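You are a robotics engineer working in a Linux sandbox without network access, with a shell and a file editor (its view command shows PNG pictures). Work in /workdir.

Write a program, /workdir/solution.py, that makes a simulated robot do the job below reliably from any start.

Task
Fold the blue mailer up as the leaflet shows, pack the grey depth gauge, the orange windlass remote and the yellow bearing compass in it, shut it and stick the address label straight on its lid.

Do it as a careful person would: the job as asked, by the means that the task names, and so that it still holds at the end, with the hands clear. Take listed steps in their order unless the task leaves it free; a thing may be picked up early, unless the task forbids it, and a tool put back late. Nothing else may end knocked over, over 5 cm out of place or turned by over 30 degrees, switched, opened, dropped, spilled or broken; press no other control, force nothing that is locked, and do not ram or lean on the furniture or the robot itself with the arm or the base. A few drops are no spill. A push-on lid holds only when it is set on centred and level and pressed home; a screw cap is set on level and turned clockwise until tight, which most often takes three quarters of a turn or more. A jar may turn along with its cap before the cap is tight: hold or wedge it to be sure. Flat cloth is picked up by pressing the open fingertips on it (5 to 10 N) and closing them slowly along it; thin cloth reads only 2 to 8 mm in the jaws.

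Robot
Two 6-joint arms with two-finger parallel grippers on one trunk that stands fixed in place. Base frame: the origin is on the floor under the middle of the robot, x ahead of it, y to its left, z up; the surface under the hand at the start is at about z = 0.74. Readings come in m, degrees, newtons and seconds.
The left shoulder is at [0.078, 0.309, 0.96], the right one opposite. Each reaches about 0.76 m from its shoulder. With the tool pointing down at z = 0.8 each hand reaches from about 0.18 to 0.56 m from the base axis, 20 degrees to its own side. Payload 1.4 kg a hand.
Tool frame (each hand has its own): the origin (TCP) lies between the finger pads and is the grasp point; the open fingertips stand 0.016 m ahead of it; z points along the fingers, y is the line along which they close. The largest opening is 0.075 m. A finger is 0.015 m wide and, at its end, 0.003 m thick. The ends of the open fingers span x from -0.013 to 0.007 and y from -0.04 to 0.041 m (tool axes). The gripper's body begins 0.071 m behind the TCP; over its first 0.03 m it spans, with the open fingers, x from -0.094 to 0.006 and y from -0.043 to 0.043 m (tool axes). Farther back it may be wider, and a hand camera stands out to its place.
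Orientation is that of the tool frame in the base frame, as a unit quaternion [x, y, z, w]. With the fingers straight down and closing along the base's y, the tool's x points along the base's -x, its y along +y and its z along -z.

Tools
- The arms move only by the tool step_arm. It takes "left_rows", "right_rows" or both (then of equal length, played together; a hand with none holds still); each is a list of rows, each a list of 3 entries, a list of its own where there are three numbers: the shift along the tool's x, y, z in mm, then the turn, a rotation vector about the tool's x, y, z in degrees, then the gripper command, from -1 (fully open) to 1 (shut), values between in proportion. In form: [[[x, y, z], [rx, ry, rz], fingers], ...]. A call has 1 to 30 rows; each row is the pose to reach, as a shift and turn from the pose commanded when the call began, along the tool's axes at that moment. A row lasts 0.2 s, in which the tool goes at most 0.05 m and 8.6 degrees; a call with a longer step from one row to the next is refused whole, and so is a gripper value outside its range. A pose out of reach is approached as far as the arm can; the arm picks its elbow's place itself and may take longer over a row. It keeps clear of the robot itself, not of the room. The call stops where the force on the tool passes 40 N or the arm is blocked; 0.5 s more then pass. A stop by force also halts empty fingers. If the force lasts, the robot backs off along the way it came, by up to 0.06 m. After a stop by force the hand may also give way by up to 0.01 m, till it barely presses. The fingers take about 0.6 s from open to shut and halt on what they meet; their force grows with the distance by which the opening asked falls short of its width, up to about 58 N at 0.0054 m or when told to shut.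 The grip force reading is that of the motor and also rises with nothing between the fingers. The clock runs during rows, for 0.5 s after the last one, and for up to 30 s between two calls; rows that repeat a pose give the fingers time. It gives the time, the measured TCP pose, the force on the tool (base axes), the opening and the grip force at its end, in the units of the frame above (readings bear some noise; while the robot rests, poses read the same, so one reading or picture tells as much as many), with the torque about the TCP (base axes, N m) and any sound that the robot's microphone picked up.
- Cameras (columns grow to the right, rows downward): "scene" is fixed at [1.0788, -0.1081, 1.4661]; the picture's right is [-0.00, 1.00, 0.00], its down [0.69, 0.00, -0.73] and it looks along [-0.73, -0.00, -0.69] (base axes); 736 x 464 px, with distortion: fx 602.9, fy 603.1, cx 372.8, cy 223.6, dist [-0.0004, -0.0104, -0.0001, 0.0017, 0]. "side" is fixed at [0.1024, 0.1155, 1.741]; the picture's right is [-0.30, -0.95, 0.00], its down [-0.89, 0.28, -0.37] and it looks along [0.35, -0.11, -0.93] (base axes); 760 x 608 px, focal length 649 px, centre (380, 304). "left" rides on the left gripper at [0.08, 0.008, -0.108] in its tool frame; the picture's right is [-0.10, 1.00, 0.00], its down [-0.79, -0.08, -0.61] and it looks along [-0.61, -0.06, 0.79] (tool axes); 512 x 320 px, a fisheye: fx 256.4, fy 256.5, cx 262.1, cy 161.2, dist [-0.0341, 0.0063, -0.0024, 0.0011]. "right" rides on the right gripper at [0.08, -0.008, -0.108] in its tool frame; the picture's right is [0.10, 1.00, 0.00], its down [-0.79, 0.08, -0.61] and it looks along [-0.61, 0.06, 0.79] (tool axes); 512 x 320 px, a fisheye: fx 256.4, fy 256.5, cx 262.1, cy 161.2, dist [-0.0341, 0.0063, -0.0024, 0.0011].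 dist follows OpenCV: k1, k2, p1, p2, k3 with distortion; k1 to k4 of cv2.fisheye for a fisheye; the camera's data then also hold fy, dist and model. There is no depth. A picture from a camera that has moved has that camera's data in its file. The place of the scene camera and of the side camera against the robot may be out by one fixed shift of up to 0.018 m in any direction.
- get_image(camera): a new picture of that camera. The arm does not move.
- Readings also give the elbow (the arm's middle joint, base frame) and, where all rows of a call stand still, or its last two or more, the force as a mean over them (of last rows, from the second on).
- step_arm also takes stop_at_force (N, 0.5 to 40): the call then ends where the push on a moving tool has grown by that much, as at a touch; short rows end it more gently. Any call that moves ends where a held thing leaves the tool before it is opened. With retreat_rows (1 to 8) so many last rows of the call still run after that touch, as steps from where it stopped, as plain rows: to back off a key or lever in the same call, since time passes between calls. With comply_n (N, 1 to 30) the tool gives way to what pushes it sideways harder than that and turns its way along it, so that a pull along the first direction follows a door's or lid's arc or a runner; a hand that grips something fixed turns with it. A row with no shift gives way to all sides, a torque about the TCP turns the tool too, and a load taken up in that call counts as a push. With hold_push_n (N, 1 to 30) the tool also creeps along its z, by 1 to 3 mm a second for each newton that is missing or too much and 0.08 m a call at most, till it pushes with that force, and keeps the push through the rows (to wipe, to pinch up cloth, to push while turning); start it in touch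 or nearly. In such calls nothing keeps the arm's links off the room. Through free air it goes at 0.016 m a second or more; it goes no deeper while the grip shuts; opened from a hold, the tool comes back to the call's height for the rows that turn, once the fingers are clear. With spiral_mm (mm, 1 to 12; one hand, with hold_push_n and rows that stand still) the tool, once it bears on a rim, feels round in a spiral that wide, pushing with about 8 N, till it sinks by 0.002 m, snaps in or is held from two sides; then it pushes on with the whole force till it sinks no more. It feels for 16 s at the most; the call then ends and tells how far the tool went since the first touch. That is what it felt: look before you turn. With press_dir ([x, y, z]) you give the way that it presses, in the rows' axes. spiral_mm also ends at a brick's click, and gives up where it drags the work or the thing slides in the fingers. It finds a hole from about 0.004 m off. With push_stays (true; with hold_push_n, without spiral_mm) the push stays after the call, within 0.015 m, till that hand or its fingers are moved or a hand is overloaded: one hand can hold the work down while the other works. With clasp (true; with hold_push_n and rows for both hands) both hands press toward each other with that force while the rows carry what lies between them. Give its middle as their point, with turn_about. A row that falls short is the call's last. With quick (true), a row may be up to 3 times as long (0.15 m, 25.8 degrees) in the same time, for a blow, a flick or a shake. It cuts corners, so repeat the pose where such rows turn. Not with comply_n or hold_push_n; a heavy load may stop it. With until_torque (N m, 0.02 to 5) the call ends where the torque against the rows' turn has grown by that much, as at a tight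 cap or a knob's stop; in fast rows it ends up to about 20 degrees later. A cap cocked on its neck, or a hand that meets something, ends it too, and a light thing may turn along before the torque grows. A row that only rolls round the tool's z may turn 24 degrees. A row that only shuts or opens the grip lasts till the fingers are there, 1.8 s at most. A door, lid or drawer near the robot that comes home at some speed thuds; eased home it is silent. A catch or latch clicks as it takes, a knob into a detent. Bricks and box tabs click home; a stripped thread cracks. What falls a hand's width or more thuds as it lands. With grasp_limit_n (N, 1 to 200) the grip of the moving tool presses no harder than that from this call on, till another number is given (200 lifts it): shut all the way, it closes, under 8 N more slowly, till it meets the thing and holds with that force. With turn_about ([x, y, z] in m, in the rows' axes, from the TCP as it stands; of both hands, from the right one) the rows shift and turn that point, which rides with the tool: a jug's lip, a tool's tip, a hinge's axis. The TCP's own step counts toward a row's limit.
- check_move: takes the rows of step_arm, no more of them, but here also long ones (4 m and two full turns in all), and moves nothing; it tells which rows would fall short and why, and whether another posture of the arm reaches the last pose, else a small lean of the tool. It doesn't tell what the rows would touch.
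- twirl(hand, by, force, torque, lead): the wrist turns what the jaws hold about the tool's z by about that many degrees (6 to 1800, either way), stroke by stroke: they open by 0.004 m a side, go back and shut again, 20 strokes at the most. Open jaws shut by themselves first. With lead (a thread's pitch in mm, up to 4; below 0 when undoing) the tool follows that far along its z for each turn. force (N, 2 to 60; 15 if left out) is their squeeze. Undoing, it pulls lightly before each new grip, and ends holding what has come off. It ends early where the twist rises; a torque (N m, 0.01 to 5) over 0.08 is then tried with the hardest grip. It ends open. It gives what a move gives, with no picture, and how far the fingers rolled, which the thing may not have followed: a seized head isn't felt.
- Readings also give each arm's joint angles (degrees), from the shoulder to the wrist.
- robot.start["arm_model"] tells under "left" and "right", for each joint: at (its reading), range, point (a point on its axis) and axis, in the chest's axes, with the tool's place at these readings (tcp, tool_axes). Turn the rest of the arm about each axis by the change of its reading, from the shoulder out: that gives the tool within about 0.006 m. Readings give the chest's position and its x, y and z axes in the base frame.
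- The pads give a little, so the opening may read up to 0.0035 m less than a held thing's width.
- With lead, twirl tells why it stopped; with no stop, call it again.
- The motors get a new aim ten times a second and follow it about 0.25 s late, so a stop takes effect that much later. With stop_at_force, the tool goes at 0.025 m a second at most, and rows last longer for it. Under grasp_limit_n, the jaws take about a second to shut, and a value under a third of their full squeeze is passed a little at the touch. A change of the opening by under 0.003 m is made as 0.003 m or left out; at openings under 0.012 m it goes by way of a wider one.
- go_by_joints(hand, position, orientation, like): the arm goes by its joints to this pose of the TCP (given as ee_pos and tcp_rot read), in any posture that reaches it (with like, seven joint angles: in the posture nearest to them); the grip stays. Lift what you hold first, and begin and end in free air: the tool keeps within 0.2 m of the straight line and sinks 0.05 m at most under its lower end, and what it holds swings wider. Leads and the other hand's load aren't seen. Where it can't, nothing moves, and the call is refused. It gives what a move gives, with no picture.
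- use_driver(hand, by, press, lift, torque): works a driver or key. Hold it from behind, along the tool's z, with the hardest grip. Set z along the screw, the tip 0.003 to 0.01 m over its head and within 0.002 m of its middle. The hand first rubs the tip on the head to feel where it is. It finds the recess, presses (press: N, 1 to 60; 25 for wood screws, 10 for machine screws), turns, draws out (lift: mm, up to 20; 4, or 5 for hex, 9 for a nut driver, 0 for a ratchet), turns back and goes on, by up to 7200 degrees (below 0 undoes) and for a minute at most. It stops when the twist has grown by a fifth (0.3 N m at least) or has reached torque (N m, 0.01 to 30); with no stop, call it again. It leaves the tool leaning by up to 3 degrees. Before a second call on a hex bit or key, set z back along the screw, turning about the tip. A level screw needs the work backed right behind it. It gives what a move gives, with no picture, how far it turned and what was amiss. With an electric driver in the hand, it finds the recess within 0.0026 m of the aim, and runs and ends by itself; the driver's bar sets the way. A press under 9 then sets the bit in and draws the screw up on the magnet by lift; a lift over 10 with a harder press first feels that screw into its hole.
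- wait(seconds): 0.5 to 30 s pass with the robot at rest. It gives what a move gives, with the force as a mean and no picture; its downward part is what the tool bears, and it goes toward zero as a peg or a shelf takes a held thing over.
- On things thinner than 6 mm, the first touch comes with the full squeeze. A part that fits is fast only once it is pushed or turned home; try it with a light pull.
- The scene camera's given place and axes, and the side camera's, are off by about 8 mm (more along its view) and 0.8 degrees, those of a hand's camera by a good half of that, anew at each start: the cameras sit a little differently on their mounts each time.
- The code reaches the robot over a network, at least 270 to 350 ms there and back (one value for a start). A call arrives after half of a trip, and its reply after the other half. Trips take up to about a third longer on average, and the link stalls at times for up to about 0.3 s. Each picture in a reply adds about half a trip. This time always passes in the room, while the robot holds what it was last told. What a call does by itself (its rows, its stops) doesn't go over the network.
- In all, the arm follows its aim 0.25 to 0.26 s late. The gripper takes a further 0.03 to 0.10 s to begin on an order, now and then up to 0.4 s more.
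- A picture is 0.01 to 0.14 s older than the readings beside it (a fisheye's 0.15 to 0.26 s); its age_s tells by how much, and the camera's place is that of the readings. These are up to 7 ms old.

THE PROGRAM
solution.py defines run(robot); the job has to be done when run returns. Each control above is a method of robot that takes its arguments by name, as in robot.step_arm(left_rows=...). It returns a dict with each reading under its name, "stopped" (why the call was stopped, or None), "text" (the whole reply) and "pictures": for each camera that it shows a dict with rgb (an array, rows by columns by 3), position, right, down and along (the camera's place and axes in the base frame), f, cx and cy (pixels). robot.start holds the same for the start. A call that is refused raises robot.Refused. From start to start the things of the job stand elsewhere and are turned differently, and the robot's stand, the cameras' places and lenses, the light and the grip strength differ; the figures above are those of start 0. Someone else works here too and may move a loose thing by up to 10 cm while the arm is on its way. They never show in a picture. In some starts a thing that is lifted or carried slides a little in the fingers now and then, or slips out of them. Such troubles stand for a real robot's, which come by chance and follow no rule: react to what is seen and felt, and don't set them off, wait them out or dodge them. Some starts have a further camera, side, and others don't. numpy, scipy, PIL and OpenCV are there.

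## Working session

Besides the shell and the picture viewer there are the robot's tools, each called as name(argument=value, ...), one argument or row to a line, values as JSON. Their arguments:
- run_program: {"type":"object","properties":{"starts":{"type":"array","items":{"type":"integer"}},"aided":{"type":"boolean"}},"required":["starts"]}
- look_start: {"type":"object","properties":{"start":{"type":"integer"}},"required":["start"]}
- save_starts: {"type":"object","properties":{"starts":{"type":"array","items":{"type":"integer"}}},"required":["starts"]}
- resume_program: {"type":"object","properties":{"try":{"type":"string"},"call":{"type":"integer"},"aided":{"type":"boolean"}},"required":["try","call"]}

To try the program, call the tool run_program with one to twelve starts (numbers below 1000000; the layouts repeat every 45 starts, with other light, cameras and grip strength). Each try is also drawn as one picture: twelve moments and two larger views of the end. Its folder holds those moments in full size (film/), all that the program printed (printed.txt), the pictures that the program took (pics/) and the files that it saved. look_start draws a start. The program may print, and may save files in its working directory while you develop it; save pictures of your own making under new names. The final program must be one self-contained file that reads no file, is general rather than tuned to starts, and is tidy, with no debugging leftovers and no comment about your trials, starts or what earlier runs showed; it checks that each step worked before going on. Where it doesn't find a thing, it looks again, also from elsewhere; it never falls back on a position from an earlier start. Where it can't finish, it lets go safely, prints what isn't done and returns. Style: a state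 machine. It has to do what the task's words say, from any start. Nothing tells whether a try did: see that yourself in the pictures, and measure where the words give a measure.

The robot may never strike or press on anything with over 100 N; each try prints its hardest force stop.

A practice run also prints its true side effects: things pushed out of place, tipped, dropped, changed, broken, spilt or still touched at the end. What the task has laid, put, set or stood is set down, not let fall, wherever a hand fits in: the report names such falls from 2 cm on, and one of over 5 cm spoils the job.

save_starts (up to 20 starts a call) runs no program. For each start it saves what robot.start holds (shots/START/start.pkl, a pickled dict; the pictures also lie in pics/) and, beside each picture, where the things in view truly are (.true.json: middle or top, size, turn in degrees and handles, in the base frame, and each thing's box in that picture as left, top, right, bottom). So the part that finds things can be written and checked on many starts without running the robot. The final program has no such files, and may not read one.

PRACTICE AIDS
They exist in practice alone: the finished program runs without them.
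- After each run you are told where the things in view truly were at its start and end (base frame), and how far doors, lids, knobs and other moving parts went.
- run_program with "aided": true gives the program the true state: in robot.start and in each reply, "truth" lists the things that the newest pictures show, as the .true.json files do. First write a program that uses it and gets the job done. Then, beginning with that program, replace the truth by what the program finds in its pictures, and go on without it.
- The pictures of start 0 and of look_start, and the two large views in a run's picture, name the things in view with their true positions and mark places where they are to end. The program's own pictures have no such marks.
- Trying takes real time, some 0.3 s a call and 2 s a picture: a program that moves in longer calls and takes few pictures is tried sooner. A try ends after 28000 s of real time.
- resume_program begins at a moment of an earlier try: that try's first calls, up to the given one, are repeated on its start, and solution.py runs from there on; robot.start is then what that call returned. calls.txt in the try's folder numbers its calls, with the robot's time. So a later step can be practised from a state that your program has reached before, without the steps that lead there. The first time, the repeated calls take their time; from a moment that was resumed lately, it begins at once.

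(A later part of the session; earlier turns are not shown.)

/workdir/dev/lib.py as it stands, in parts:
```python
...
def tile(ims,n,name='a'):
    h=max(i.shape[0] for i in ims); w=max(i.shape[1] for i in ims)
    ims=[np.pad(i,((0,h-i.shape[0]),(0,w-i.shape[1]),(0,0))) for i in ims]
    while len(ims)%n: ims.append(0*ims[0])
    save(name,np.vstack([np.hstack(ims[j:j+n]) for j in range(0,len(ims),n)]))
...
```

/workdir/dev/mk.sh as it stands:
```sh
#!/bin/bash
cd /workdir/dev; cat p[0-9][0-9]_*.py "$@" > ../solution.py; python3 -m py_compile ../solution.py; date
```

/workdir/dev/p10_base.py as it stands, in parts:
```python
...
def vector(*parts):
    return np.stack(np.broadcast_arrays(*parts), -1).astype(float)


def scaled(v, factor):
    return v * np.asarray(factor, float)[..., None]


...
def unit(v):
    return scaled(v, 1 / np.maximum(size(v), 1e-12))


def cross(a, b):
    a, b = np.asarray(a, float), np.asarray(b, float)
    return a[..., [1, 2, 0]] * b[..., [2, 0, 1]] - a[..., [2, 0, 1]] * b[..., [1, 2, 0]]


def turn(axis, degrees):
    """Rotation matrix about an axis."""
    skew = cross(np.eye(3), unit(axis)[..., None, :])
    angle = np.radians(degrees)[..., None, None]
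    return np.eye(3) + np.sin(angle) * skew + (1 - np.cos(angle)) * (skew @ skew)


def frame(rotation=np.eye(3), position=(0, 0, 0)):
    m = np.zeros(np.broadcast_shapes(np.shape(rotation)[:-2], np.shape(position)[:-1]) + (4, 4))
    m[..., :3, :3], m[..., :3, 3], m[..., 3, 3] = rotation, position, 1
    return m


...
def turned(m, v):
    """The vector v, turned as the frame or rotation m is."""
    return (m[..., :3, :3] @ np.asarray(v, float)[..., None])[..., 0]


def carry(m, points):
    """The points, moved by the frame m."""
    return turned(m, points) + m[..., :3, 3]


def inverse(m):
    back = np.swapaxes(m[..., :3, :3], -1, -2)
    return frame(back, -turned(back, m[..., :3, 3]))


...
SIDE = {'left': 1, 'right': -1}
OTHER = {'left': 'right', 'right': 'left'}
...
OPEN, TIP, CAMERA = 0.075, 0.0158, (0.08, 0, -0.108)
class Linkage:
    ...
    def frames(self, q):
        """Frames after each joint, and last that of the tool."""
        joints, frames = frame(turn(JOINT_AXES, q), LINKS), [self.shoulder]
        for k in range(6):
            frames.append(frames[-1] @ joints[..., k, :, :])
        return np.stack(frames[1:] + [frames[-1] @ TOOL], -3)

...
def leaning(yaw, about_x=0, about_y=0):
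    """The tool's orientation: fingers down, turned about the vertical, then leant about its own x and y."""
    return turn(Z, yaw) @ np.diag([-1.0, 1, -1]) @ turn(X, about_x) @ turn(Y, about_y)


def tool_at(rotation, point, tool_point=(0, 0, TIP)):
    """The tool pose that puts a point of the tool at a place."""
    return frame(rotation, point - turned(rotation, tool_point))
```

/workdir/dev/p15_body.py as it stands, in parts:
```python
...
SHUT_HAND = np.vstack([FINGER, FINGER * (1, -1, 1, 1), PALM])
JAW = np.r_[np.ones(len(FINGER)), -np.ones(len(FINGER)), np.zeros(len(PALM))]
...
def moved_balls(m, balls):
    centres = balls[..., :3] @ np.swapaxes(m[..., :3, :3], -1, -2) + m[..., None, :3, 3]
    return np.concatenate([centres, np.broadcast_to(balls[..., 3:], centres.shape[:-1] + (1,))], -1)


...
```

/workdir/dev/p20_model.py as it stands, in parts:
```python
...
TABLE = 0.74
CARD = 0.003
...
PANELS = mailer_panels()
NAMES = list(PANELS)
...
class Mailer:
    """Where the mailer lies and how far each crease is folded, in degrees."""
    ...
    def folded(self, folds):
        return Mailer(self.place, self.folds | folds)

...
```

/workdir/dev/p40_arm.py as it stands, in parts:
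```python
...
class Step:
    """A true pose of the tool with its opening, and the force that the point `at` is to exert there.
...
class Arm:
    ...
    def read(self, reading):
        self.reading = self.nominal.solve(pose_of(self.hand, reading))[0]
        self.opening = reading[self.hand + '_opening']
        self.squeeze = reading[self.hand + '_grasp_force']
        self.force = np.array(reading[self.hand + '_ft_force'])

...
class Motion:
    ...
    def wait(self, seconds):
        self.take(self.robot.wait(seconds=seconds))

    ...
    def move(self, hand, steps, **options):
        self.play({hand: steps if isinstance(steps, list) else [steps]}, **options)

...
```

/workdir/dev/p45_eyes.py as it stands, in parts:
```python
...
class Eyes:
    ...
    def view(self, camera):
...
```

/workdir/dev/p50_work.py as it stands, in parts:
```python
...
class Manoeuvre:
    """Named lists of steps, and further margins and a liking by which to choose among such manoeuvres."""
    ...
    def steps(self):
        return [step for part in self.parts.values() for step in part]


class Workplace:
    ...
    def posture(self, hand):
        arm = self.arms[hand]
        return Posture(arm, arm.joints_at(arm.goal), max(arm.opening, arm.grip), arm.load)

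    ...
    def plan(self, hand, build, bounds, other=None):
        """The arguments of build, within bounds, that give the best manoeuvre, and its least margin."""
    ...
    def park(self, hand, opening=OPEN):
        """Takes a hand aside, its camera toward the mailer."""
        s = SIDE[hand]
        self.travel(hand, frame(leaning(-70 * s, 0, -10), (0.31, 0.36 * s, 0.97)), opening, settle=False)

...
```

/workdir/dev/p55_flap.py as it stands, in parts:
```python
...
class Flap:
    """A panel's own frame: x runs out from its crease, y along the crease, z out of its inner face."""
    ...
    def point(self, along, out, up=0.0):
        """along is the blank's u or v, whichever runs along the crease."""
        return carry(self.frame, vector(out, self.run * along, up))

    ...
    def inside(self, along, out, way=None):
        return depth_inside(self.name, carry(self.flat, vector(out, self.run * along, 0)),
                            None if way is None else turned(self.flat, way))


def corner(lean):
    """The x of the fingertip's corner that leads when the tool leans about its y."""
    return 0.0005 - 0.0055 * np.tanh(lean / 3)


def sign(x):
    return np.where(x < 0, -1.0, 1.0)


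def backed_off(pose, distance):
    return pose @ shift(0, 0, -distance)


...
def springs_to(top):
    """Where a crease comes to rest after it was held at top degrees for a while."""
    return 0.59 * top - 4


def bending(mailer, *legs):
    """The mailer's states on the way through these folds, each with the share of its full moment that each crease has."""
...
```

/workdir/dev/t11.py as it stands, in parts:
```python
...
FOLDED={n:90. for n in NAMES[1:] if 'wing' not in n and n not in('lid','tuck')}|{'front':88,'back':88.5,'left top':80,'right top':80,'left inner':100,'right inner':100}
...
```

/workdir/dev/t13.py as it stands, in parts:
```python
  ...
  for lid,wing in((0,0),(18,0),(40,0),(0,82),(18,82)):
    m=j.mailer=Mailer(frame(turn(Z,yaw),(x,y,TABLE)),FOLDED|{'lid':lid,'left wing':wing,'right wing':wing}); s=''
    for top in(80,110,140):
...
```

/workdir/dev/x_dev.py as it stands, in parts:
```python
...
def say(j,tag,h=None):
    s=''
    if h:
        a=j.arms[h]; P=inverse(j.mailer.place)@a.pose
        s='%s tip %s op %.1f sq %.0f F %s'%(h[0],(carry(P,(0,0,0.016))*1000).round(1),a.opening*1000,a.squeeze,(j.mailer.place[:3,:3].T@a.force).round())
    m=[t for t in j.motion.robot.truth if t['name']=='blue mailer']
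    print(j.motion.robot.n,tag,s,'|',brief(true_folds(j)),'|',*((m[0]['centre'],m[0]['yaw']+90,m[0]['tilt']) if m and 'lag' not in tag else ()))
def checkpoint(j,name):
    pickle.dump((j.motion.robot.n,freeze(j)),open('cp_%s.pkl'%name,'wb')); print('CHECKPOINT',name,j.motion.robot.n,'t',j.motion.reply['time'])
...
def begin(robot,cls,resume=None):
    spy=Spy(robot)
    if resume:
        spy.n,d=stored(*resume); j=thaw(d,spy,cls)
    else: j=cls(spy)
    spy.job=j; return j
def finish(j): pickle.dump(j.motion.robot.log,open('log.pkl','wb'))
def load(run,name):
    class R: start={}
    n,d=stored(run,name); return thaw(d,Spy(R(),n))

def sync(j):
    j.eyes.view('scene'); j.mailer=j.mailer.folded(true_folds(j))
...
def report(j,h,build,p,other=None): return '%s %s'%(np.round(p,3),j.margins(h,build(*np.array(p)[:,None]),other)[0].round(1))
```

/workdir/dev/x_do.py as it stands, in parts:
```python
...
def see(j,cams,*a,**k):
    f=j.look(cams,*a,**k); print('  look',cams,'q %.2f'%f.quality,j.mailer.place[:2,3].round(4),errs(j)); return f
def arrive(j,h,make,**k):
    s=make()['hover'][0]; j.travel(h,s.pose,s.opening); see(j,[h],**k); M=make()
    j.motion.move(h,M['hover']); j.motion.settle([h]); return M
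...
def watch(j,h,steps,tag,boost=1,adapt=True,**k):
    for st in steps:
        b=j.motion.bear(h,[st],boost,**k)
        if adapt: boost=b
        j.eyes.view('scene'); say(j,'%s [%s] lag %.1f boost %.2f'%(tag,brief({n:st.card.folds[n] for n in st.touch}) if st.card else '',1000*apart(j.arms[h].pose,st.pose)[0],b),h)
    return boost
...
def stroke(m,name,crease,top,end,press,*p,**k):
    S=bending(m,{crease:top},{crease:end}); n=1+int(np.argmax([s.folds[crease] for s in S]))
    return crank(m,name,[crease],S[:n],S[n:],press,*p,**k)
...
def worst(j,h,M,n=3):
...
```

```bash
cd /workdir/dev; cat > p56_lid.py <<'E'


# ---------------------------------------------------------------- ways to close the lid

def squeeze(states, name, along, out, lean, cant, flip):
    """Folds one of the lid's flaps far over with one fingertip while the other finger lies behind the lid."""
    flip, touch, base = sign(flip), [name, 'lid'], Flap(states[0].folded({name: 0}), name)
    local = turn(Y, cant) @ turn(Z, lean) @ turn(Y, 90) @ leaning(90 * flip - 90)
    toward = -local[..., 1] * sign(local[..., 2, 1])[..., None]
    lead = corner(local[..., 0, 0] * 90)
    foot = Flap(states[0], 'lid').frame[:3, 3]

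    def step(state, clear=0.0, wider=0.0):
        flap, angle = Flap(state, name), state.folds[name]
        contact = flap.point(along, out, -CARD / 2 - clear)
        height = (contact - base.frame[:3, 3]) @ base.axes[:, 2]
        opening = np.maximum((height + CARD / 2 + 0.002) / -toward[..., 2] - 0.003 * (angle < 90), 0.006) + wider
        side = sign(local[..., 2, 1]) * (opening / 2 + 0.003 * (angle < 90) - wider / 2)
        pose = tool_at(base.axes @ local, contact, vector(lead, side, TIP))
        way = unit(foot - contact - scaled(Flap(state, 'lid').axes[:, 1], (foot - contact) @ Flap(state, 'lid').axes[:, 1]))
        force = state.efforts[name] * flap.moment / out * math.sin(math.radians(angle)) * (clear == 0)
        return Step(pose, opening, scaled(way if name == 'tuck' else -base.axes[:, 0], force), contact, state, touch)

    first, last = states[0], states[-1]
    first.efforts = {name: 0}
    free = step(last, 0.001, 0.014)
    return Manoeuvre(
        margins=[(Flap(first, name).inside(along, out) - 0.008) / 0.005], liking=-(cant / 40) ** 2,
        hover=[step(first, 0.022)], enter=[step(first, 0.005)], fold=[step(state) for state in states[1:-1]],
        leave=[step(last), free, Step(backed_off(free.pose, 0.06), free.opening, card=last, touch=touch)])


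def shut(mailer, along, back, first_tilt, last_tilt, lean, flip):
    """Shuts the lid with one fingertip while the other leads the tuck in behind the front wall."""
    flip, touch, margins = sign(flip), ['lid', 'tuck'], []

    def step(angle, tuck=0.0, effort=1.0, clear=0.0, down=0.0):
        state = mailer.folded({'lid': angle, 'tuck': max(tuck, mailer.folds['tuck'])})
        lid, flap = Flap(state, 'lid'), Flap(state, 'tuck')
        tilt = first_tilt + min(angle / 60, 1) * (last_tilt - first_tilt) - max(angle - 68, 0) / 22 * (last_tilt + 8)
        rotation = mailer.place[:3, :3] @ turn(Y, -tilt) @ leaning(90 * flip, 0, lean)
        contact = lid.point(along, lid.length - back, -CARD / 2 - clear)
        across = scaled(rotation[..., 1], flip)
        opening = OPEN + 0 * back
        if tuck:
            gap = flap.point(along, 0, -CARD / 2) - contact
            reach = -(gap * cross(across, flap.axes[:, 1])).sum(-1) / (cross(across, flap.axes[:, 1]) @ flap.axes[:, 0])
            margins.append((reach - 0.022) / 0.01)
            opening = ((gap + scaled(flap.axes[:, 0], np.minimum(reach, flap.length))) * across).sum(-1)
            margins.append((OPEN - opening) / 0.004)
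        pose = tool_at(rotation, contact, vector(corner(lean), -flip * opening / 2, TIP))
        force = scaled(lid.axes[:, 2] - 0.4 * lid.axes[:, 0] * (angle < 70), effort * lid.moment / (lid.length - back)) - down * Z
        return Step(pose, opening, force, contact, state, touch)

    rest = mailer.folds['lid']
    enter, home = step(rest, 0, 0, 0.006), step(90, 0, 0, 0.03)
    parts = dict(
        hover=[Step(backed_off(enter.pose, back + 0.015), OPEN, card=mailer, touch=touch)], enter=[enter],
        tip=[step(angle, 0, min(1, (angle - rest) / 30)) for angle in (10, 20, 30, 40, 48) if angle > rest],
        lead=[step(52, 108), step(58, 110), step(64, 110), step(69, 106)],
        press=[step(70), step(80), step(90), step(90, down=12)], leave=[step(90, 0, 0), home])
    return Manoeuvre([np.min(margins, 0)], -(lean / 60) ** 2 - (along / 0.1) ** 2, **parts)
E
cat >> x_do.py <<'E'
WING=[(.15,.235),(.015,.048),(-100,100),(-1,1)]; TUCK=[(-.08,.08),(.012,.05),(-110,110),(-1,1)]
def do_crank(j,h,name,tops,bounds,hold=10,gap=0.018,press=0):
    for top in tops:
        build=lambda *p:stroke(j.mailer,name,name,top,springs_to(top),press,*p,gap=gap)
        p,s=j.plan(h,build,bounds,j.posture(OTHER[h])); print('  crank',name,top,report(j,h,build,p,j.posture(OTHER[h])))
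        if s>0.4: break
    M=arrive(j,h,lambda:build(*p),folds={name:3,'lid':3})
    j.motion.move(h,M['enter'],speed=0.012); j.motion.move(h,M['shut'],grasp_limit_n=200)
    j.motion.move(h,M['fold']); j.motion.wait(hold); j.eyes.view('scene'); say(j,'top',h)
    j.motion.move(h,M['ease']); j.motion.move(h,M['leave'],speed=0.015,slips=3); j.mailer=M['leave'][-1].card
    see(j,[h,'scene'],0.004,1.5,folds={name:6,'lid':5}); say(j,'cranked')
def squeeze_bounds(name): return [(-.06,.06) if name=='tuck' else(.185,.215),(.04,.048),(-60,60),(-25,25),(-1,1)]
def squeezing(m,name,top): return [m.folded({})]+bending(m,{name:top},{name:springs_to(top)})
def do_squeeze(j,h,name,top,hold=10):
    build=lambda *p:squeeze(squeezing(j.mailer,name,top),name,*p)
    p,s=j.plan(h,build,squeeze_bounds(name),j.posture(OTHER[h])); print('  squeeze',name,report(j,h,build,p,j.posture(OTHER[h])))
    M=arrive(j,h,lambda:build(*p),folds={name:3,'lid':3})
    j.motion.move(h,M['enter'],speed=0.012)
    n=1+int(np.argmax([s.card.folds[name] for s in M['fold']]))
    watch(j,h,M['fold'][:n],'sq',1,False,speed=0.008,slips=3); j.motion.wait(hold)
    j.motion.move(h,M['fold'][n:]+M['leave'],speed=0.012,slips=3); j.mailer=M['leave'][-1].card
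    see(j,[h,'scene'],0.004,1.5,folds={name:6,'lid':5}); say(j,'squeezed')
SHUT=[(-.06,.06),(.035,.07),(-10,40),(0,40),(-40,40),(-1,1)]
def do_shut(j,h):
    build=lambda *p:shut(j.mailer,*p)
    p,s=j.plan(h,build,SHUT,j.posture(OTHER[h])); print('  shut',report(j,h,build,p,j.posture(OTHER[h])))
    M=arrive(j,h,lambda:build(*p),folds={'tuck':3,'lid':3})
    j.motion.move(h,M['enter'],speed=0.012)
    for part in('tip','lead','press'): watch(j,h,M[part],part,1,False,speed=0.008,slips=3)
    j.motion.wait(5); watch(j,h,M['leave'],'leave',1,False,speed=0.008,slips=3); j.mailer=M['leave'][-1].card
    j.motion.wait(5); see(j,[h,'scene'],0.004,1.5,folds={'lid':8}); say(j,'shut')
E
cat > t14.py <<'E'
from t11 import *
j=load('051','packed'); j.room.boxes={}
k=int(sys.argv[1])
for x,y,yaw in[(0.398,0.03,1),(0.36,0.0,0),(0.33,0.0,0),(0.36,-0.08,0)][k::2]:
  P=frame(turn(Z,yaw),(x,y,TABLE)); print(x,y,yaw)
  for h,name,F in (('left','left wing',{'left wing':76}),('right','right wing',{'right wing':76}),('left','tuck',{'left wing':88,'right wing':88,'tuck':52})):
    m=j.mailer=Mailer(P,FOLDED|F)
    build=lambda *p:squeeze(squeezing(m,name,160),name,*p)
    p,q=j.plan(h,build,squeeze_bounds(name)); print(' ',h,name,report(j,h,build,p))
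    if q<0.5: worst(j,h,build(*p))
  m=j.mailer=Mailer(P,FOLDED|{'left wing':88,'right wing':88,'tuck':92})
  for h in SIDE:
    build=lambda *p:shut(m,*p); p,q=j.plan(h,build,SHUT); print('  shut',h,report(j,h,build,p))
    if q<0.5: worst(j,h,build(*p))
print([(s.opening*1000).round() for s in build(*p).steps])
E
(python3 t14.py 0 > /tmp/a0 2>&1 & python3 t14.py 1 > /tmp/a1 2>&1; wait; cat /tmp/a0 /tmp/a1)
```

```text
0.398 0.03 1
  left left wing [  0.203   0.04  -28.022 -10.06    0.273] [1.6 2.  2.  2.  2.  1.5 2.1]
  right right wing [  0.202   0.04   28.249 -10.353   0.772] [1.6 2.  2.  2.  2.  1.5 2.1]
  left tuck [  0.031   0.04   12.85  -13.198   0.567] [2.  2.  2.  2.  2.  2.  2.2]
  shut left [-0.     0.036 25.052 40.     0.062 -1.   ] [1.9 2.  2.  2.  2.  1.7 2.2]
  shut right [-0.004  0.035 19.345 35.58  -5.279  0.861] [1.6 2.  2.  2.  2.  2.  1.6]
0.33 0.0 0
  left left wing [  0.198   0.04  -28.54   -8.174   0.967] [1.6 2.  2.  2.  2.  1.7 2.1]
  right right wing [ 0.198  0.041 29.998 -8.276  0.584] [1.9 2.  2.  2.  2.  1.6 1.8]
  left tuck [-0.024  0.043 60.     8.263  0.038] [1.6 2.  2.  2.  2.  2.  1.7]
  shut left [ 0.001  0.044 19.36  28.666 -0.678 -0.786] [2.3 1.7 2.  2.  2.  1.6 1.8]
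  shut right [ 0.     0.041 13.488 32.876  0.344  0.722] [1.9 1.7 2.  2.  2.  1.6 1.9]
Traceback (most recent call last):
  File "/workdir/dev/t14.py", line 15, in <module>
    print([(s.opening*1000).round() for s in build(*p).steps])
           ^^^^^^^^^^^^^^^^^^^^^^
AttributeError: 'float' object has no attribute 'round'
0.36 0.0 0
  left left wing [  0.189   0.04  -24.701  -9.229   0.358] [1.7 2.  2.  2.  2.  1.7 2.1]
  right right wing [ 0.21   0.04  25.282 -9.583  0.709] [1.6 2.  2.  2.  2.  1.6 1.8]
  left tuck [-0.018  0.044 60.    10.702  0.932] [1.6 2.  2.  2.  2.  1.6 1.6]
  shut left [-0.     0.035 18.663 36.112 -0.106 -0.845] [2.  2.  2.  2.  2.  1.8 1.7]
  shut right [-0.     0.039 21.477 33.699  0.1    0.487] [1.9 2.  2.  2.  2.  1.6 1.8]
0.36 -0.08 0
  left left wing [  0.201   0.04  -27.879  -9.615   0.923] [1.6 2.  2.  2.  2.  1.5 2.1]
  right right wing [  0.191   0.04   24.112 -10.221   0.431] [1.6 2.  2.  2.  2.  1.6 2.1]
  left tuck [ -0.022   0.04    8.516 -13.016   0.453] [1.9 2.  2.  2.  1.9 2.  2.3]
  shut left [ 0.007  0.035 30.096 39.716 -8.385 -0.119] [1.6 2.  2.  2.  2.  1.8 2.1]
  shut right [-0.     0.035 26.298 36.358  0.028  0.984] [2.7 2.  2.  2.  2.  1.7 1.7]
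Traceback (most recent call last):
  File "/workdir/dev/t14.py", line 15, in <module>
    print([(s.opening*1000).round() for s in build(*p).steps])
           ^^^^^^^^^^^^^^^^^^^^^^
AttributeError: 'float' object has no attribute 'round'
```

```bash
cd /workdir/dev; cat >> lib.py <<'E'
def draw(steps,axes=(0,2),scale=1100,W=300,H=330,centre=(0.02,0.13),every=1):
    ims=[]
    for s in steps[::every]:
        if s.card is None: continue
        im=np.full((H,W,3),255,np.uint8); B=inverse(s.card.place)
        px=lambda p:np.stack([(p[...,axes[0]]-centre[0])*scale+W/2,H/2-(p[...,axes[1]]-centre[1])*scale],-1).round().astype(np.int32)
        for n,m in zip(NAMES,s.card.frames()):
            o=PANELS[n][3]; cv2.polylines(im,[px(carry(B@m,vector(o[:,0],o[:,1],CARD/2)))],True,(0,0,255) if n in s.touch else(160,160,220),1)
        for b in moved_balls(B@s.pose,SHUT_HAND+scaled(JAW,s.opening)[...,None]*(0,.5,0,0)): cv2.circle(im,tuple(int(v) for v in px(b)),max(1,int(b[3]*scale)),(60,60,60),1)
        a=carry(B,s.at); cv2.line(im,tuple(int(v) for v in px(a)),tuple(int(v) for v in px(a+turned(B,s.force)*0.01)),(255,0,0),2)
        cv2.putText(im,'%.0f'%(1000*s.opening),(3,14),0,0.5,(0,0,0),1); ims.append(im)
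    return ims
E
cat > t15.py <<'E'
from t11 import *
P=frame(turn(Z,0),(.36,0,TABLE))
a=squeeze(squeezing(Mailer(P,FOLDED|{'left wing':76}),'left wing',160),'left wing',.203,.045,-28,-10,1)
print(a['enter'][0].pose[:3,:3])
b=squeeze(squeezing(Mailer(P,FOLDED|{'tuck':52}),'tuck',160),'tuck',.0,.045,0,-10,1)
c=shut(Mailer(P,FOLDED|{'tuck':92,'left wing':88,'right wing':88}),0,.045,20,30,0,1)
tile(draw(a.steps,(0,1),centre=(.02,.1))[:6]+draw(b.steps,centre=(.03,.2))[:6]+draw(c.steps,centre=(-.02,.15))[1:13],6)
E
python3 t15.py
```

```text
[[-0.984 -0.105  0.141]
 [-0.174  0.462 -0.87 ]
 [ 0.026 -0.881 -0.473]]/workdir/dev/p56_lid.py:17: RuntimeWarning: divide by zero encountered in scalar divide
  opening = np.maximum((height + CARD / 2 + 0.002) / -toward[..., 2] - 0.003 * (angle < 90), 0.006) + wider
/workdir/dev/p10_base.py:56: RuntimeWarning: invalid value encountered in matmul
  return (m[..., :3, :3] @ np.asarray(v, float)[..., None])[..., 0]
/workdir/dev/p55_flap.py:55: RuntimeWarning: invalid value encountered in matmul
  return pose @ shift(0, 0, -distance)
/workdir/dev/p10_base.py:21: RuntimeWarning: invalid value encountered in multiply
  return v * np.asarray(factor, float)[..., None]
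/workdir/dev/lib.py:30: RuntimeWarning: invalid value encountered in multiply
  for b in moved_balls(B@s.pose,SHUT_HAND+scaled(JAW,s.opening)[...,None]*(0,.5,0,0)): cv2.circle(im,tuple(int(v) for v in px(b)),max(1,int(b[3]*scale)),(60,60,60),1)
/workdir/dev/lib.py:27: RuntimeWarning: invalid value encountered in cast
  px=lambda p:np.stack([(p[...,axes[0]]-centre[0])*scale+W/2,H/2-(p[...,axes[1]]-centre[1])*scale],-1).round().astype(np.int32)
Traceback (most recent call last):
  File "/workdir/dev/t15.py", line 7, in <module>
    tile(draw(a.steps,(0,1),centre=(.02,.1))[:6]+draw(b.steps,centre=(.03,.2))[:6]+draw(c.steps,centre=(-.02,.15))[1:13],6)
                                                 ~~~~^^^^^^^^^^^^^^^^^^^^^^^^^
  File "/workdir/dev/lib.py", line 30, in draw
    for b in moved_balls(B@s.pose,SHUT_HAND+scaled(JAW,s.opening)[...,None]*(0,.5,0,0)): cv2.circle(im,tuple(int(v) for v in px(b)),max(1,int(b[3]*scale)),(60,60,60),1)
                                                                                                                                          ~~~^^^^^^^^^^^^
ValueError: cannot convert float NaN to integer
```

View /workdir/v/a.png

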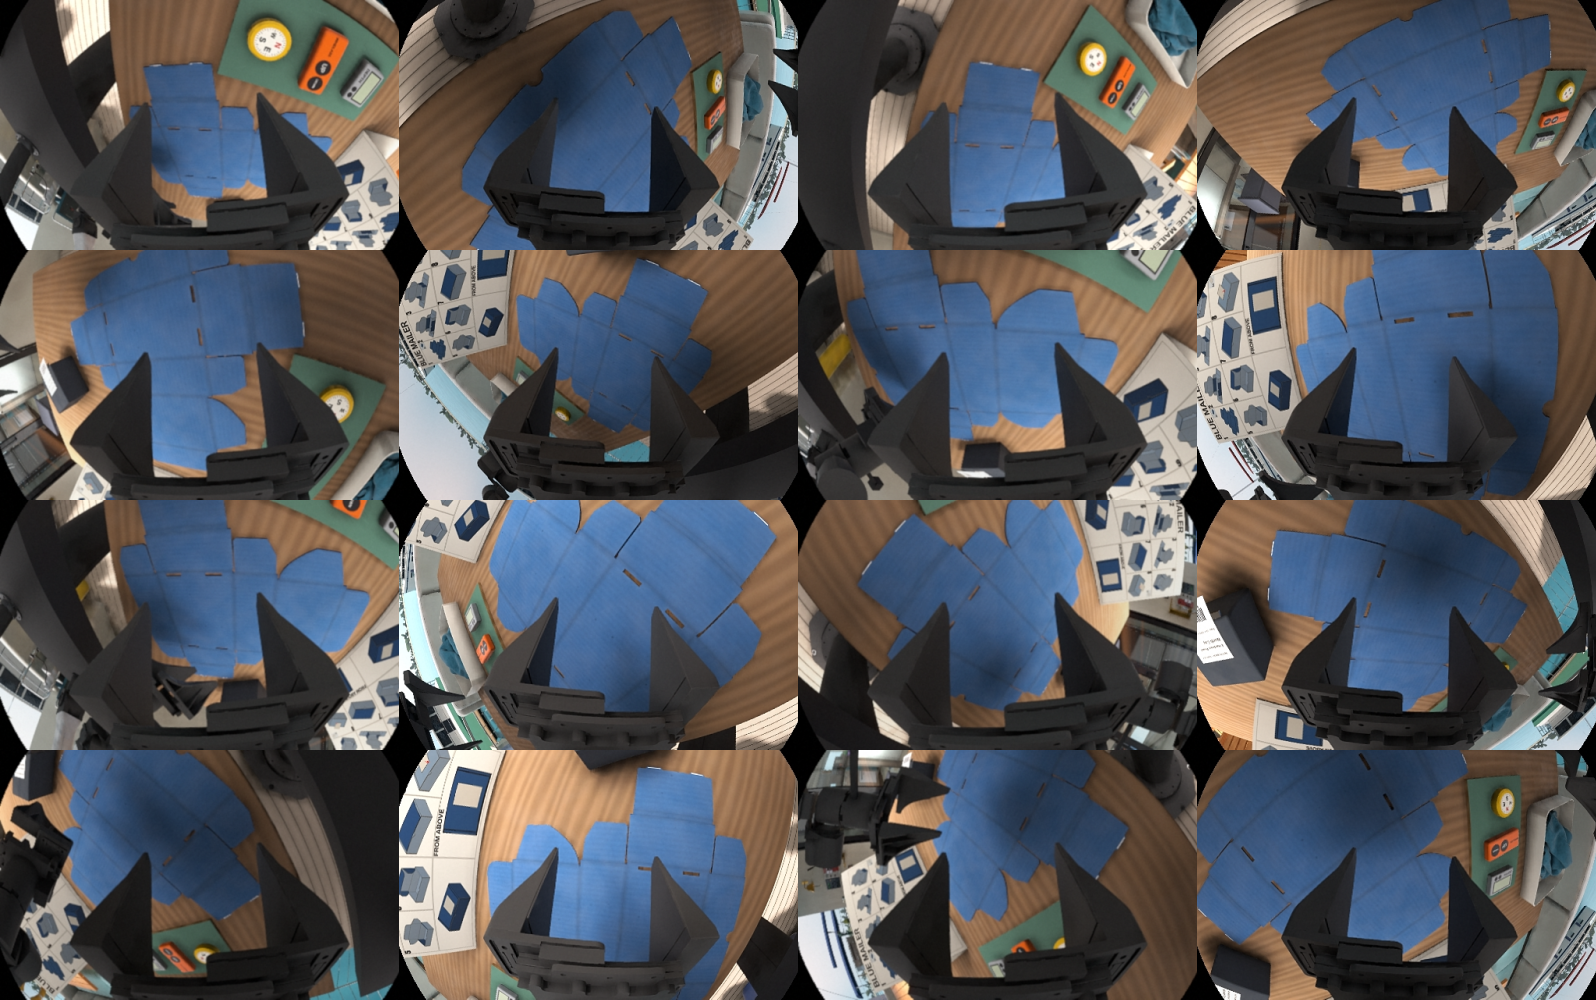

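```bash
cd /workdir/dev; python3 - <<'E'
s=open('p56_lid.py').read()
s=s.replace("leaning(90 * flip - 90)\n    toward = -local[..., 1] * sign(local[..., 2, 1])[..., None]\n","leaning(90 * flip)\n")
s=s.replace("(height + CARD / 2 + 0.002) / -toward[..., 2] - 0.003 * (angle < 90)","(height + CARD / 2 + 0.002) / abs(local[..., 2, 1]) - 0.003 * (angle < 90)")
s=s.replace("side = sign(local[..., 2, 1]) * (","side = flip * (")
s=s.replace("lead = corner(local[..., 0, 0] * 90)","lead = 0.0005 - 0.0055 * np.tanh(local[..., 0, 0] * 20)")
open('p56_lid.py','w').write(s)
E
sed -i 's/(.04,.048),(-60,60),(-25,25)/(.04,.048),(-75,75),(-25,25)/' x_do.py; sed -i '$d' t14.py
(python3 t14.py 0 > /tmp/a0 2>&1 & python3 t14.py 1 > /tmp/a1 2>&1; wait; grep -v shut /tmp/a0 /tmp/a1); python3 t15.py
```

```text
/tmp/a0:0.398 0.03 1
/tmp/a0:  left left wing [  0.189   0.04  -35.427  -0.013   0.795] [1.7 2.  2.  2.  2.  2.  2.1]
/tmp/a0:  right right wing [ 0.192  0.04  40.083  5.552 -0.238] [1.3 2.  2.  2.  2.  1.7 2.1]
/tmp/a0:  left tuck [ 0.011  0.041 40.049 -0.003 -0.783] [2.2 2.  2.  2.  2.  2.  2.1]
/tmp/a0:0.33 0.0 0
/tmp/a0:  left left wing [  0.189   0.04  -38.611   4.314   0.278] [1.6 2.  2.  2.  2.  1.7 2.1]
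/tmp/a0:  right right wing [ 0.199  0.04  31.304  6.353 -0.143] [1.6 2.  2.  2.  2.  1.8 2.1]
/tmp/a0:  left tuck [ 0.016  0.042 30.904  0.006 -0.024] [2.4 2.  2.  2.  2.  2.  1.8]
/tmp/a1:0.36 0.0 0
/tmp/a1:  left left wing [  0.186   0.04  -36.466   3.435   0.661] [1.6 2.  2.  2.  2.  1.7 2. ]
/tmp/a1:  right right wing [ 0.198  0.04  34.214  5.52  -0.234] [1.6 2.  2.  2.  2.  1.7 2.1]
/tmp/a1:  left tuck [ 0.009  0.042 37.79  -0.001 -0.754] [2.7 2.  2.  2.  2.  2.  1.9]
/tmp/a1:0.36 -0.08 0
/tmp/a1:  left left wing [  0.191   0.04  -40.778   9.605   0.447] [0.9 2.  2.  2.  2.  1.6 2.1]
/tmp/a1:  right right wing [ 0.197  0.041 27.805  0.004 -0.204] [1.7 2.  2.  2.  2.  2.  2. ]
/tmp/a1:  left tuck [ 0.003  0.043 43.823 -0.027 -0.686] [1.9 2.  2.  2.  2.  2.  1.7]
[[ 0.105 -0.984  0.141]
 [-0.462 -0.174 -0.87 ]
 [ 0.881  0.026 -0.473]]
```

View /workdir/v/a.png

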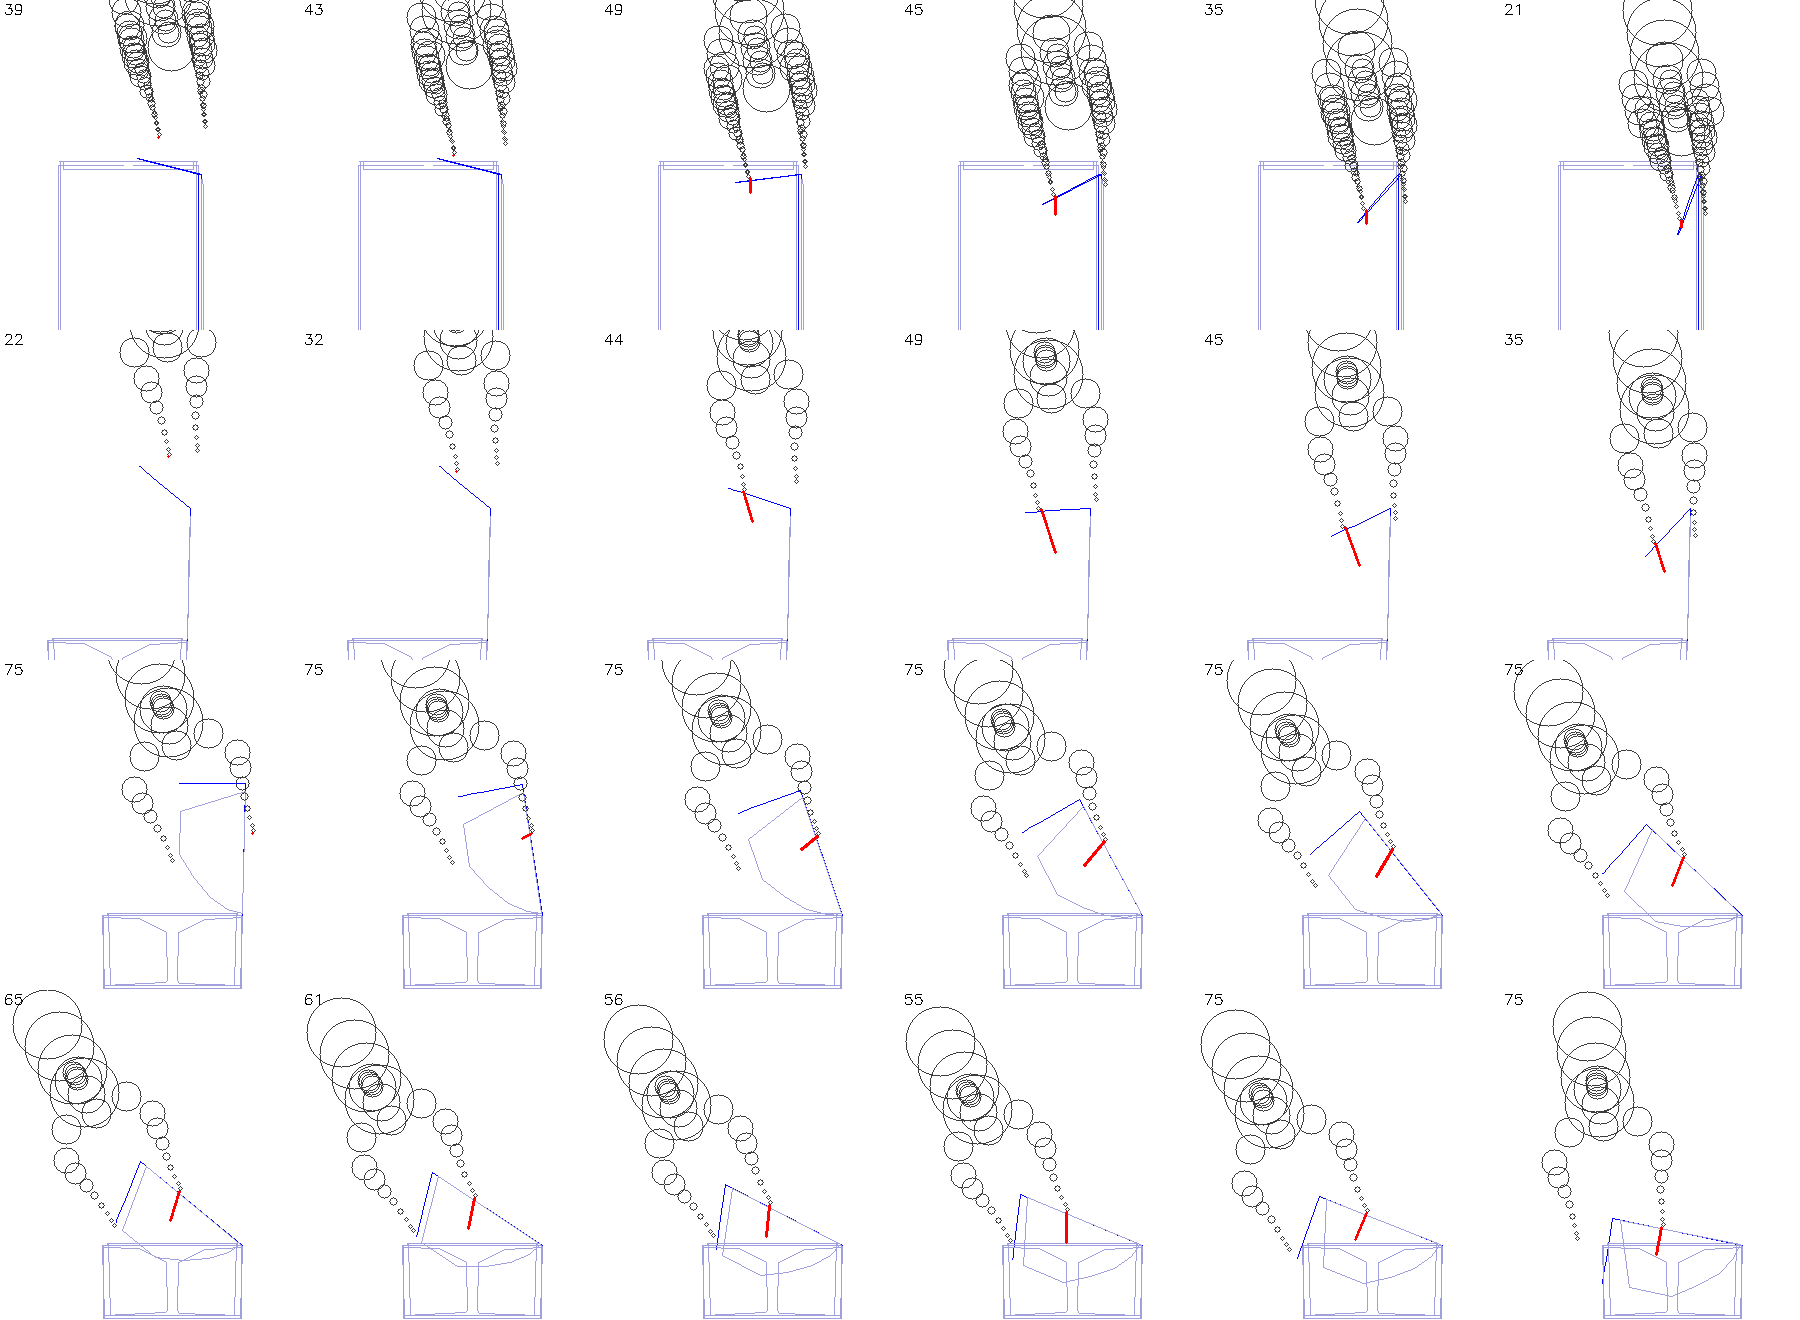

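```bash
cd /workdir/dev; python3 - <<'E'
s=open('p56_lid.py').read()
s=s.replace("def shut(mailer, along, back, first_tilt, last_tilt, lean, flip):","def shut(mailer, along, back, most_tilt, lean, flip):")
s=s.replace("tilt = first_tilt + min(angle / 60, 1) * (last_tilt - first_tilt) - max(angle - 68, 0) / 22 * (last_tilt + 8)","tilt = np.minimum(angle - 3, most_tilt) * min(1, (90 - angle) / 21) - 8 * max(0, angle - 69) / 21")
s=s.replace("margins.append((reach - 0.022) / 0.01)","margins.append(np.minimum(reach - 0.022, 0.046 + (69 - angle) * 0.002 - reach) / 0.008)")
open('p56_lid.py','w').write(s)
E
sed -i 's/(-75,75),(-25,25)/(-75,75),(0,25)/; s/^SHUT=.*/SHUT=[(-.06,.06),(.035,.07),(0,40),(-40,40),(-1,1)]/' x_do.py
python3 t14.py 0
cat > e31.py <<'E'
def run(robot):
    j=begin(robot,Workplace,('051','packed'))
    try:
        sync(j)
        do_crank(j,'left','left wing',(140,130,120),WING); j.park('left')
        do_crank(j,'right','right wing',(140,130,120),WING); checkpoint(j,'wings1')
        do_squeeze(j,'right','right wing',158); j.park('right')
        do_squeeze(j,'left','left wing',158); checkpoint(j,'wings2')
        do_crank(j,'left','tuck',(110,100,90,80),TUCK,gap=0.014); checkpoint(j,'tuck1')
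        do_squeeze(j,'left','tuck',160); checkpoint(j,'tuck2')
        do_shut(j,'left'); checkpoint(j,'shut')
    finally: finish(j)
E
./mk.sh x_dev.py x_do.py e31.py
```

```text
0.398 0.03 1
  left left wing [  0.192   0.04  -26.856   0.      0.231] [1.6 2.  2.  2.  2.  2.  2.1]
  right right wing [ 0.192  0.04  39.739  5.47  -0.54 ] [1.3 2.  2.  2.  2.  1.7 2.1]
  left tuck [ 0.011  0.04  44.067  0.    -0.83 ] [2.7 2.  2.  2.  2.  2.  2.3]
  shut left [  0.002   0.052  15.537 -18.086  -1.   ] [1.  2.  2.  2.  2.  2.  1.5]
  shut right [ -0.007   0.055  13.901 -25.159   0.023] [1.  2.  2.  2.  2.  2.  1.5]
0.33 0.0 0
  left left wing [  0.187   0.04  -36.883   4.355   0.448] [1.6 2.  2.  2.  2.  1.7 2.1]
  right right wing [ 0.201  0.04  31.876  6.138 -0.49 ] [1.6 2.  2.  2.  2.  1.6 2.1]
  left tuck [ 0.01   0.042 47.272  0.    -0.508] [4.1 2.  2.  2.  2.  1.9 1.9]
  shut left [  0.002   0.053  14.819 -12.069  -0.502] [1.1 2.  2.  2.  2.  2.  1.5]
  shut right [ -0.001   0.055  13.592 -11.587   0.7  ] [1.  2.  2.  2.  2.  2.  1.5]
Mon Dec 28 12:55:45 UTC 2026
```

resume_program(
  try="051_start14",
  call=521,
  aided=true,
)

```text
start 14: the program crashed; ended at 1075 s after 2 calls; force stops 0; side effects: none; picture: runs/052_start14/film.png
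truly, at the start (base frame, m): blue mailer middle [0.394, -0.033, 0.741], turned -76.0 degrees; grey depth gauge middle [0.628, 0.269, 0.758], turned -97.0 degrees; blue mailer inside top [0.397, -0.032, 0.743], turned -76.0 degrees; orange windlass remote middle [0.538, 0.275, 0.758], turned -90.0 degrees; yellow bearing compass middle [0.454, 0.281, 0.758], turned -94.0 degrees; address label middle [0.533, -0.335, 0.815], turned -53.0 degrees; blue mailer front wall middle [0.302, -0.057, 0.741], turned to 0.0 degrees (shut 90.0, open 0.0); blue mailer right front ear middle [0.334, -0.18, 0.741], turned to -0.0 degrees (shut 90.0, open 0.0); blue mailer right outer wall middle [0.427, -0.166, 0.741], turned to 0.0 degrees (shut 90.0, open 0.0); blue mailer right wall top middle [0.436, -0.202, 0.741], turned to 0.0 degrees (shut 90.0, open 0.0); blue mailer right inner wall middle [0.445, -0.237, 0.741], turned to 0.0 degrees (shut 90.0, open 0.0); blue mailer left front ear middle [0.271, 0.067, 0.741], turned to -0.0 degrees (shut 90.0, open 0.0); blue mailer right back ear middle [0.516, -0.134, 0.741], turned to 0.0 degrees (shut 90.0, open 0.0); blue mailer back wall middle [0.486, -0.01, 0.741], turned to -0.0 degrees (shut 90.0, open 0.0); blue mailer left outer wall middle [0.36, 0.099, 0.741], turned to 0.0 degrees (shut 90.0, open 0.0); blue mailer left wall top middle [0.351, 0.135, 0.741], turned to 0.0 degrees (shut 90.0, open 0.0)
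truly, at the end (base frame, m): blue mailer middle [0.372, -0.015, 0.741], turned -64.0 degrees; grey depth gauge middle [0.369, 0.044, 0.752], turned -154.0 degrees; blue mailer inside top [0.376, -0.013, 0.743], turned -64.0 degrees; orange windlass remote middle [0.658, 0.129, 0.749], turned -46.0 degrees; yellow bearing compass middle [0.453, 0.281, 0.758], turned -94.0 degrees; address label middle [0.533, -0.335, 0.815], turned -53.0 degrees; blue mailer tuck flap middle [0.429, 0.012, 0.958], turned to -0.8 degrees (shut 90.0, open 0.0); blue mailer lid middle [0.428, 0.012, 0.868], turned to 0.6 degrees (shut 90.0, open 0.0); blue mailer left lid wing middle [0.378, 0.118, 0.869], turned to -1.3 degrees (shut 90.0, open 0.0); blue mailer right lid wing middle [0.479, -0.093, 0.869], turned to 0.2 degrees (shut 90.0, open 0.0); blue mailer back wall middle [0.428, 0.012, 0.775], turned to 89.4 degrees (shut 90.0, open 0.0); blue mailer left wall top middle [0.329, 0.075, 0.809], turned to 76.6 degrees (shut 90.0, open 0.0); instrument board middle [0.543, 0.275, 0.744], turned -94.0 degrees; blue mailer left inner wall middle [0.33, 0.072, 0.777], turned to 102.6 degrees (shut 90.0, open 0.0); blue mailer right back ear middle [0.447, -0.09, 0.774], turned to 89.5 degrees (shut 90.0, open 0.0); blue mailer left outer wall middle [0.327, 0.078, 0.775], turned to 89.7 degrees (shut 90.0, open 0.0)
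truly, parts that move: blue mailer front wall turns from 90 (shut) to 0 (open) degrees: 0 at the start, 0 to 89.1 on the way, 89.1 at the end; blue mailer right front ear turns from 90 (shut) to 0 (open) degrees: -0 at the start, -0 to 89.5 on the way, 89.5 at the end; blue mailer right outer wall turns from 90 (shut) to 0 (open) degrees: 0 at the start, 0 to 89.6 on the way, 89.6 at the end; blue mailer right wall top turns from 90 (shut) to 0 (open) degrees: 0 at the start, 0 to 83.8 on the way, 83.8 at the end; blue mailer right inner wall turns from 90 (shut) to 0 (open) degrees: 0 at the start, 0 to 95.5 on the way, 95.5 at the end; blue mailer left front ear turns from 90 (shut) to 0 (open) degrees: -0 at the start, -0 to 89.6 on the way, 89.6 at the end; blue mailer right back ear turns from 90 (shut) to 0 (open) degrees: 0 at the start, 0 to 89.5 on the way, 89.5 at the end; blue mailer back wall turns from 90 (shut) to 0 (open) degrees: -0 at the start, -0 to 89.4 on the way, 89.4 at the end
  crank left wing 140 [  0.201   0.042 -31.822  -0.707] [1.4 2.  2.  2.  2.  1.5 1.6 1.7]
  !! 523 None ['left hand out of reach, approached as far as the arm can: row 2 (row 2: joint 4 at its end (1 is at the shoulder); short by 0.019 m and 0.0 degrees)', "left joints allow a turn about the tool's z of: [0.0, -20.0]"]
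Traceback (most recent call last):
  File "solution.py", line 1905, in run
    do_crank(j,'left','left wing',(140,130,120),WING); j.park('left')
    ~~~~~~~~^^^^^^^^^^^^^^^^^^^^^^^^^^^^^^^^^^^^^^^^^
  File "solution.py", line 1876, in do_crank
    M=arrive(j,h,lambda:build(*p),folds={name:3,'lid':3})
  File "solution.py", line 1708, in arrive
    s=make()['hover'][0]; j.travel(h,s.pose,s.opening); see(j,[h],**k); M=make()
                          ~~~~~~~~^^^^^^^^^^^^^^^^^^^^
  File "solution.py", line 1165, in travel
    self.motion.move(hand, [Step(arm.true.tool(joints), opening) for joints in route])
    ~~~~~~~~~~~~~~~~^^^^^^^^^^^^^^^^^^^^^^^^^^^^^^^^^^^^^^^^^^^^^^^^^^^^^^^^^^^^^^^^^^
  File "solution.py", line 735, in move
    self.play({hand: steps if isinstance(steps, list) else [steps]}, **options)
    ~~~~~~~~~^^^^^^^^^^^^^^^^^^^^^^^^^^^^^^^^^^^^^^^^^^^^^^^^^^^^^^^^^^^^^^^^^^
  File "solution.py", line 730, in play
    raise Setback(self.reply['stopped'] or 'the arm fell short of a pose')
<run_path>.Setback: the arm fell short of a pose
```

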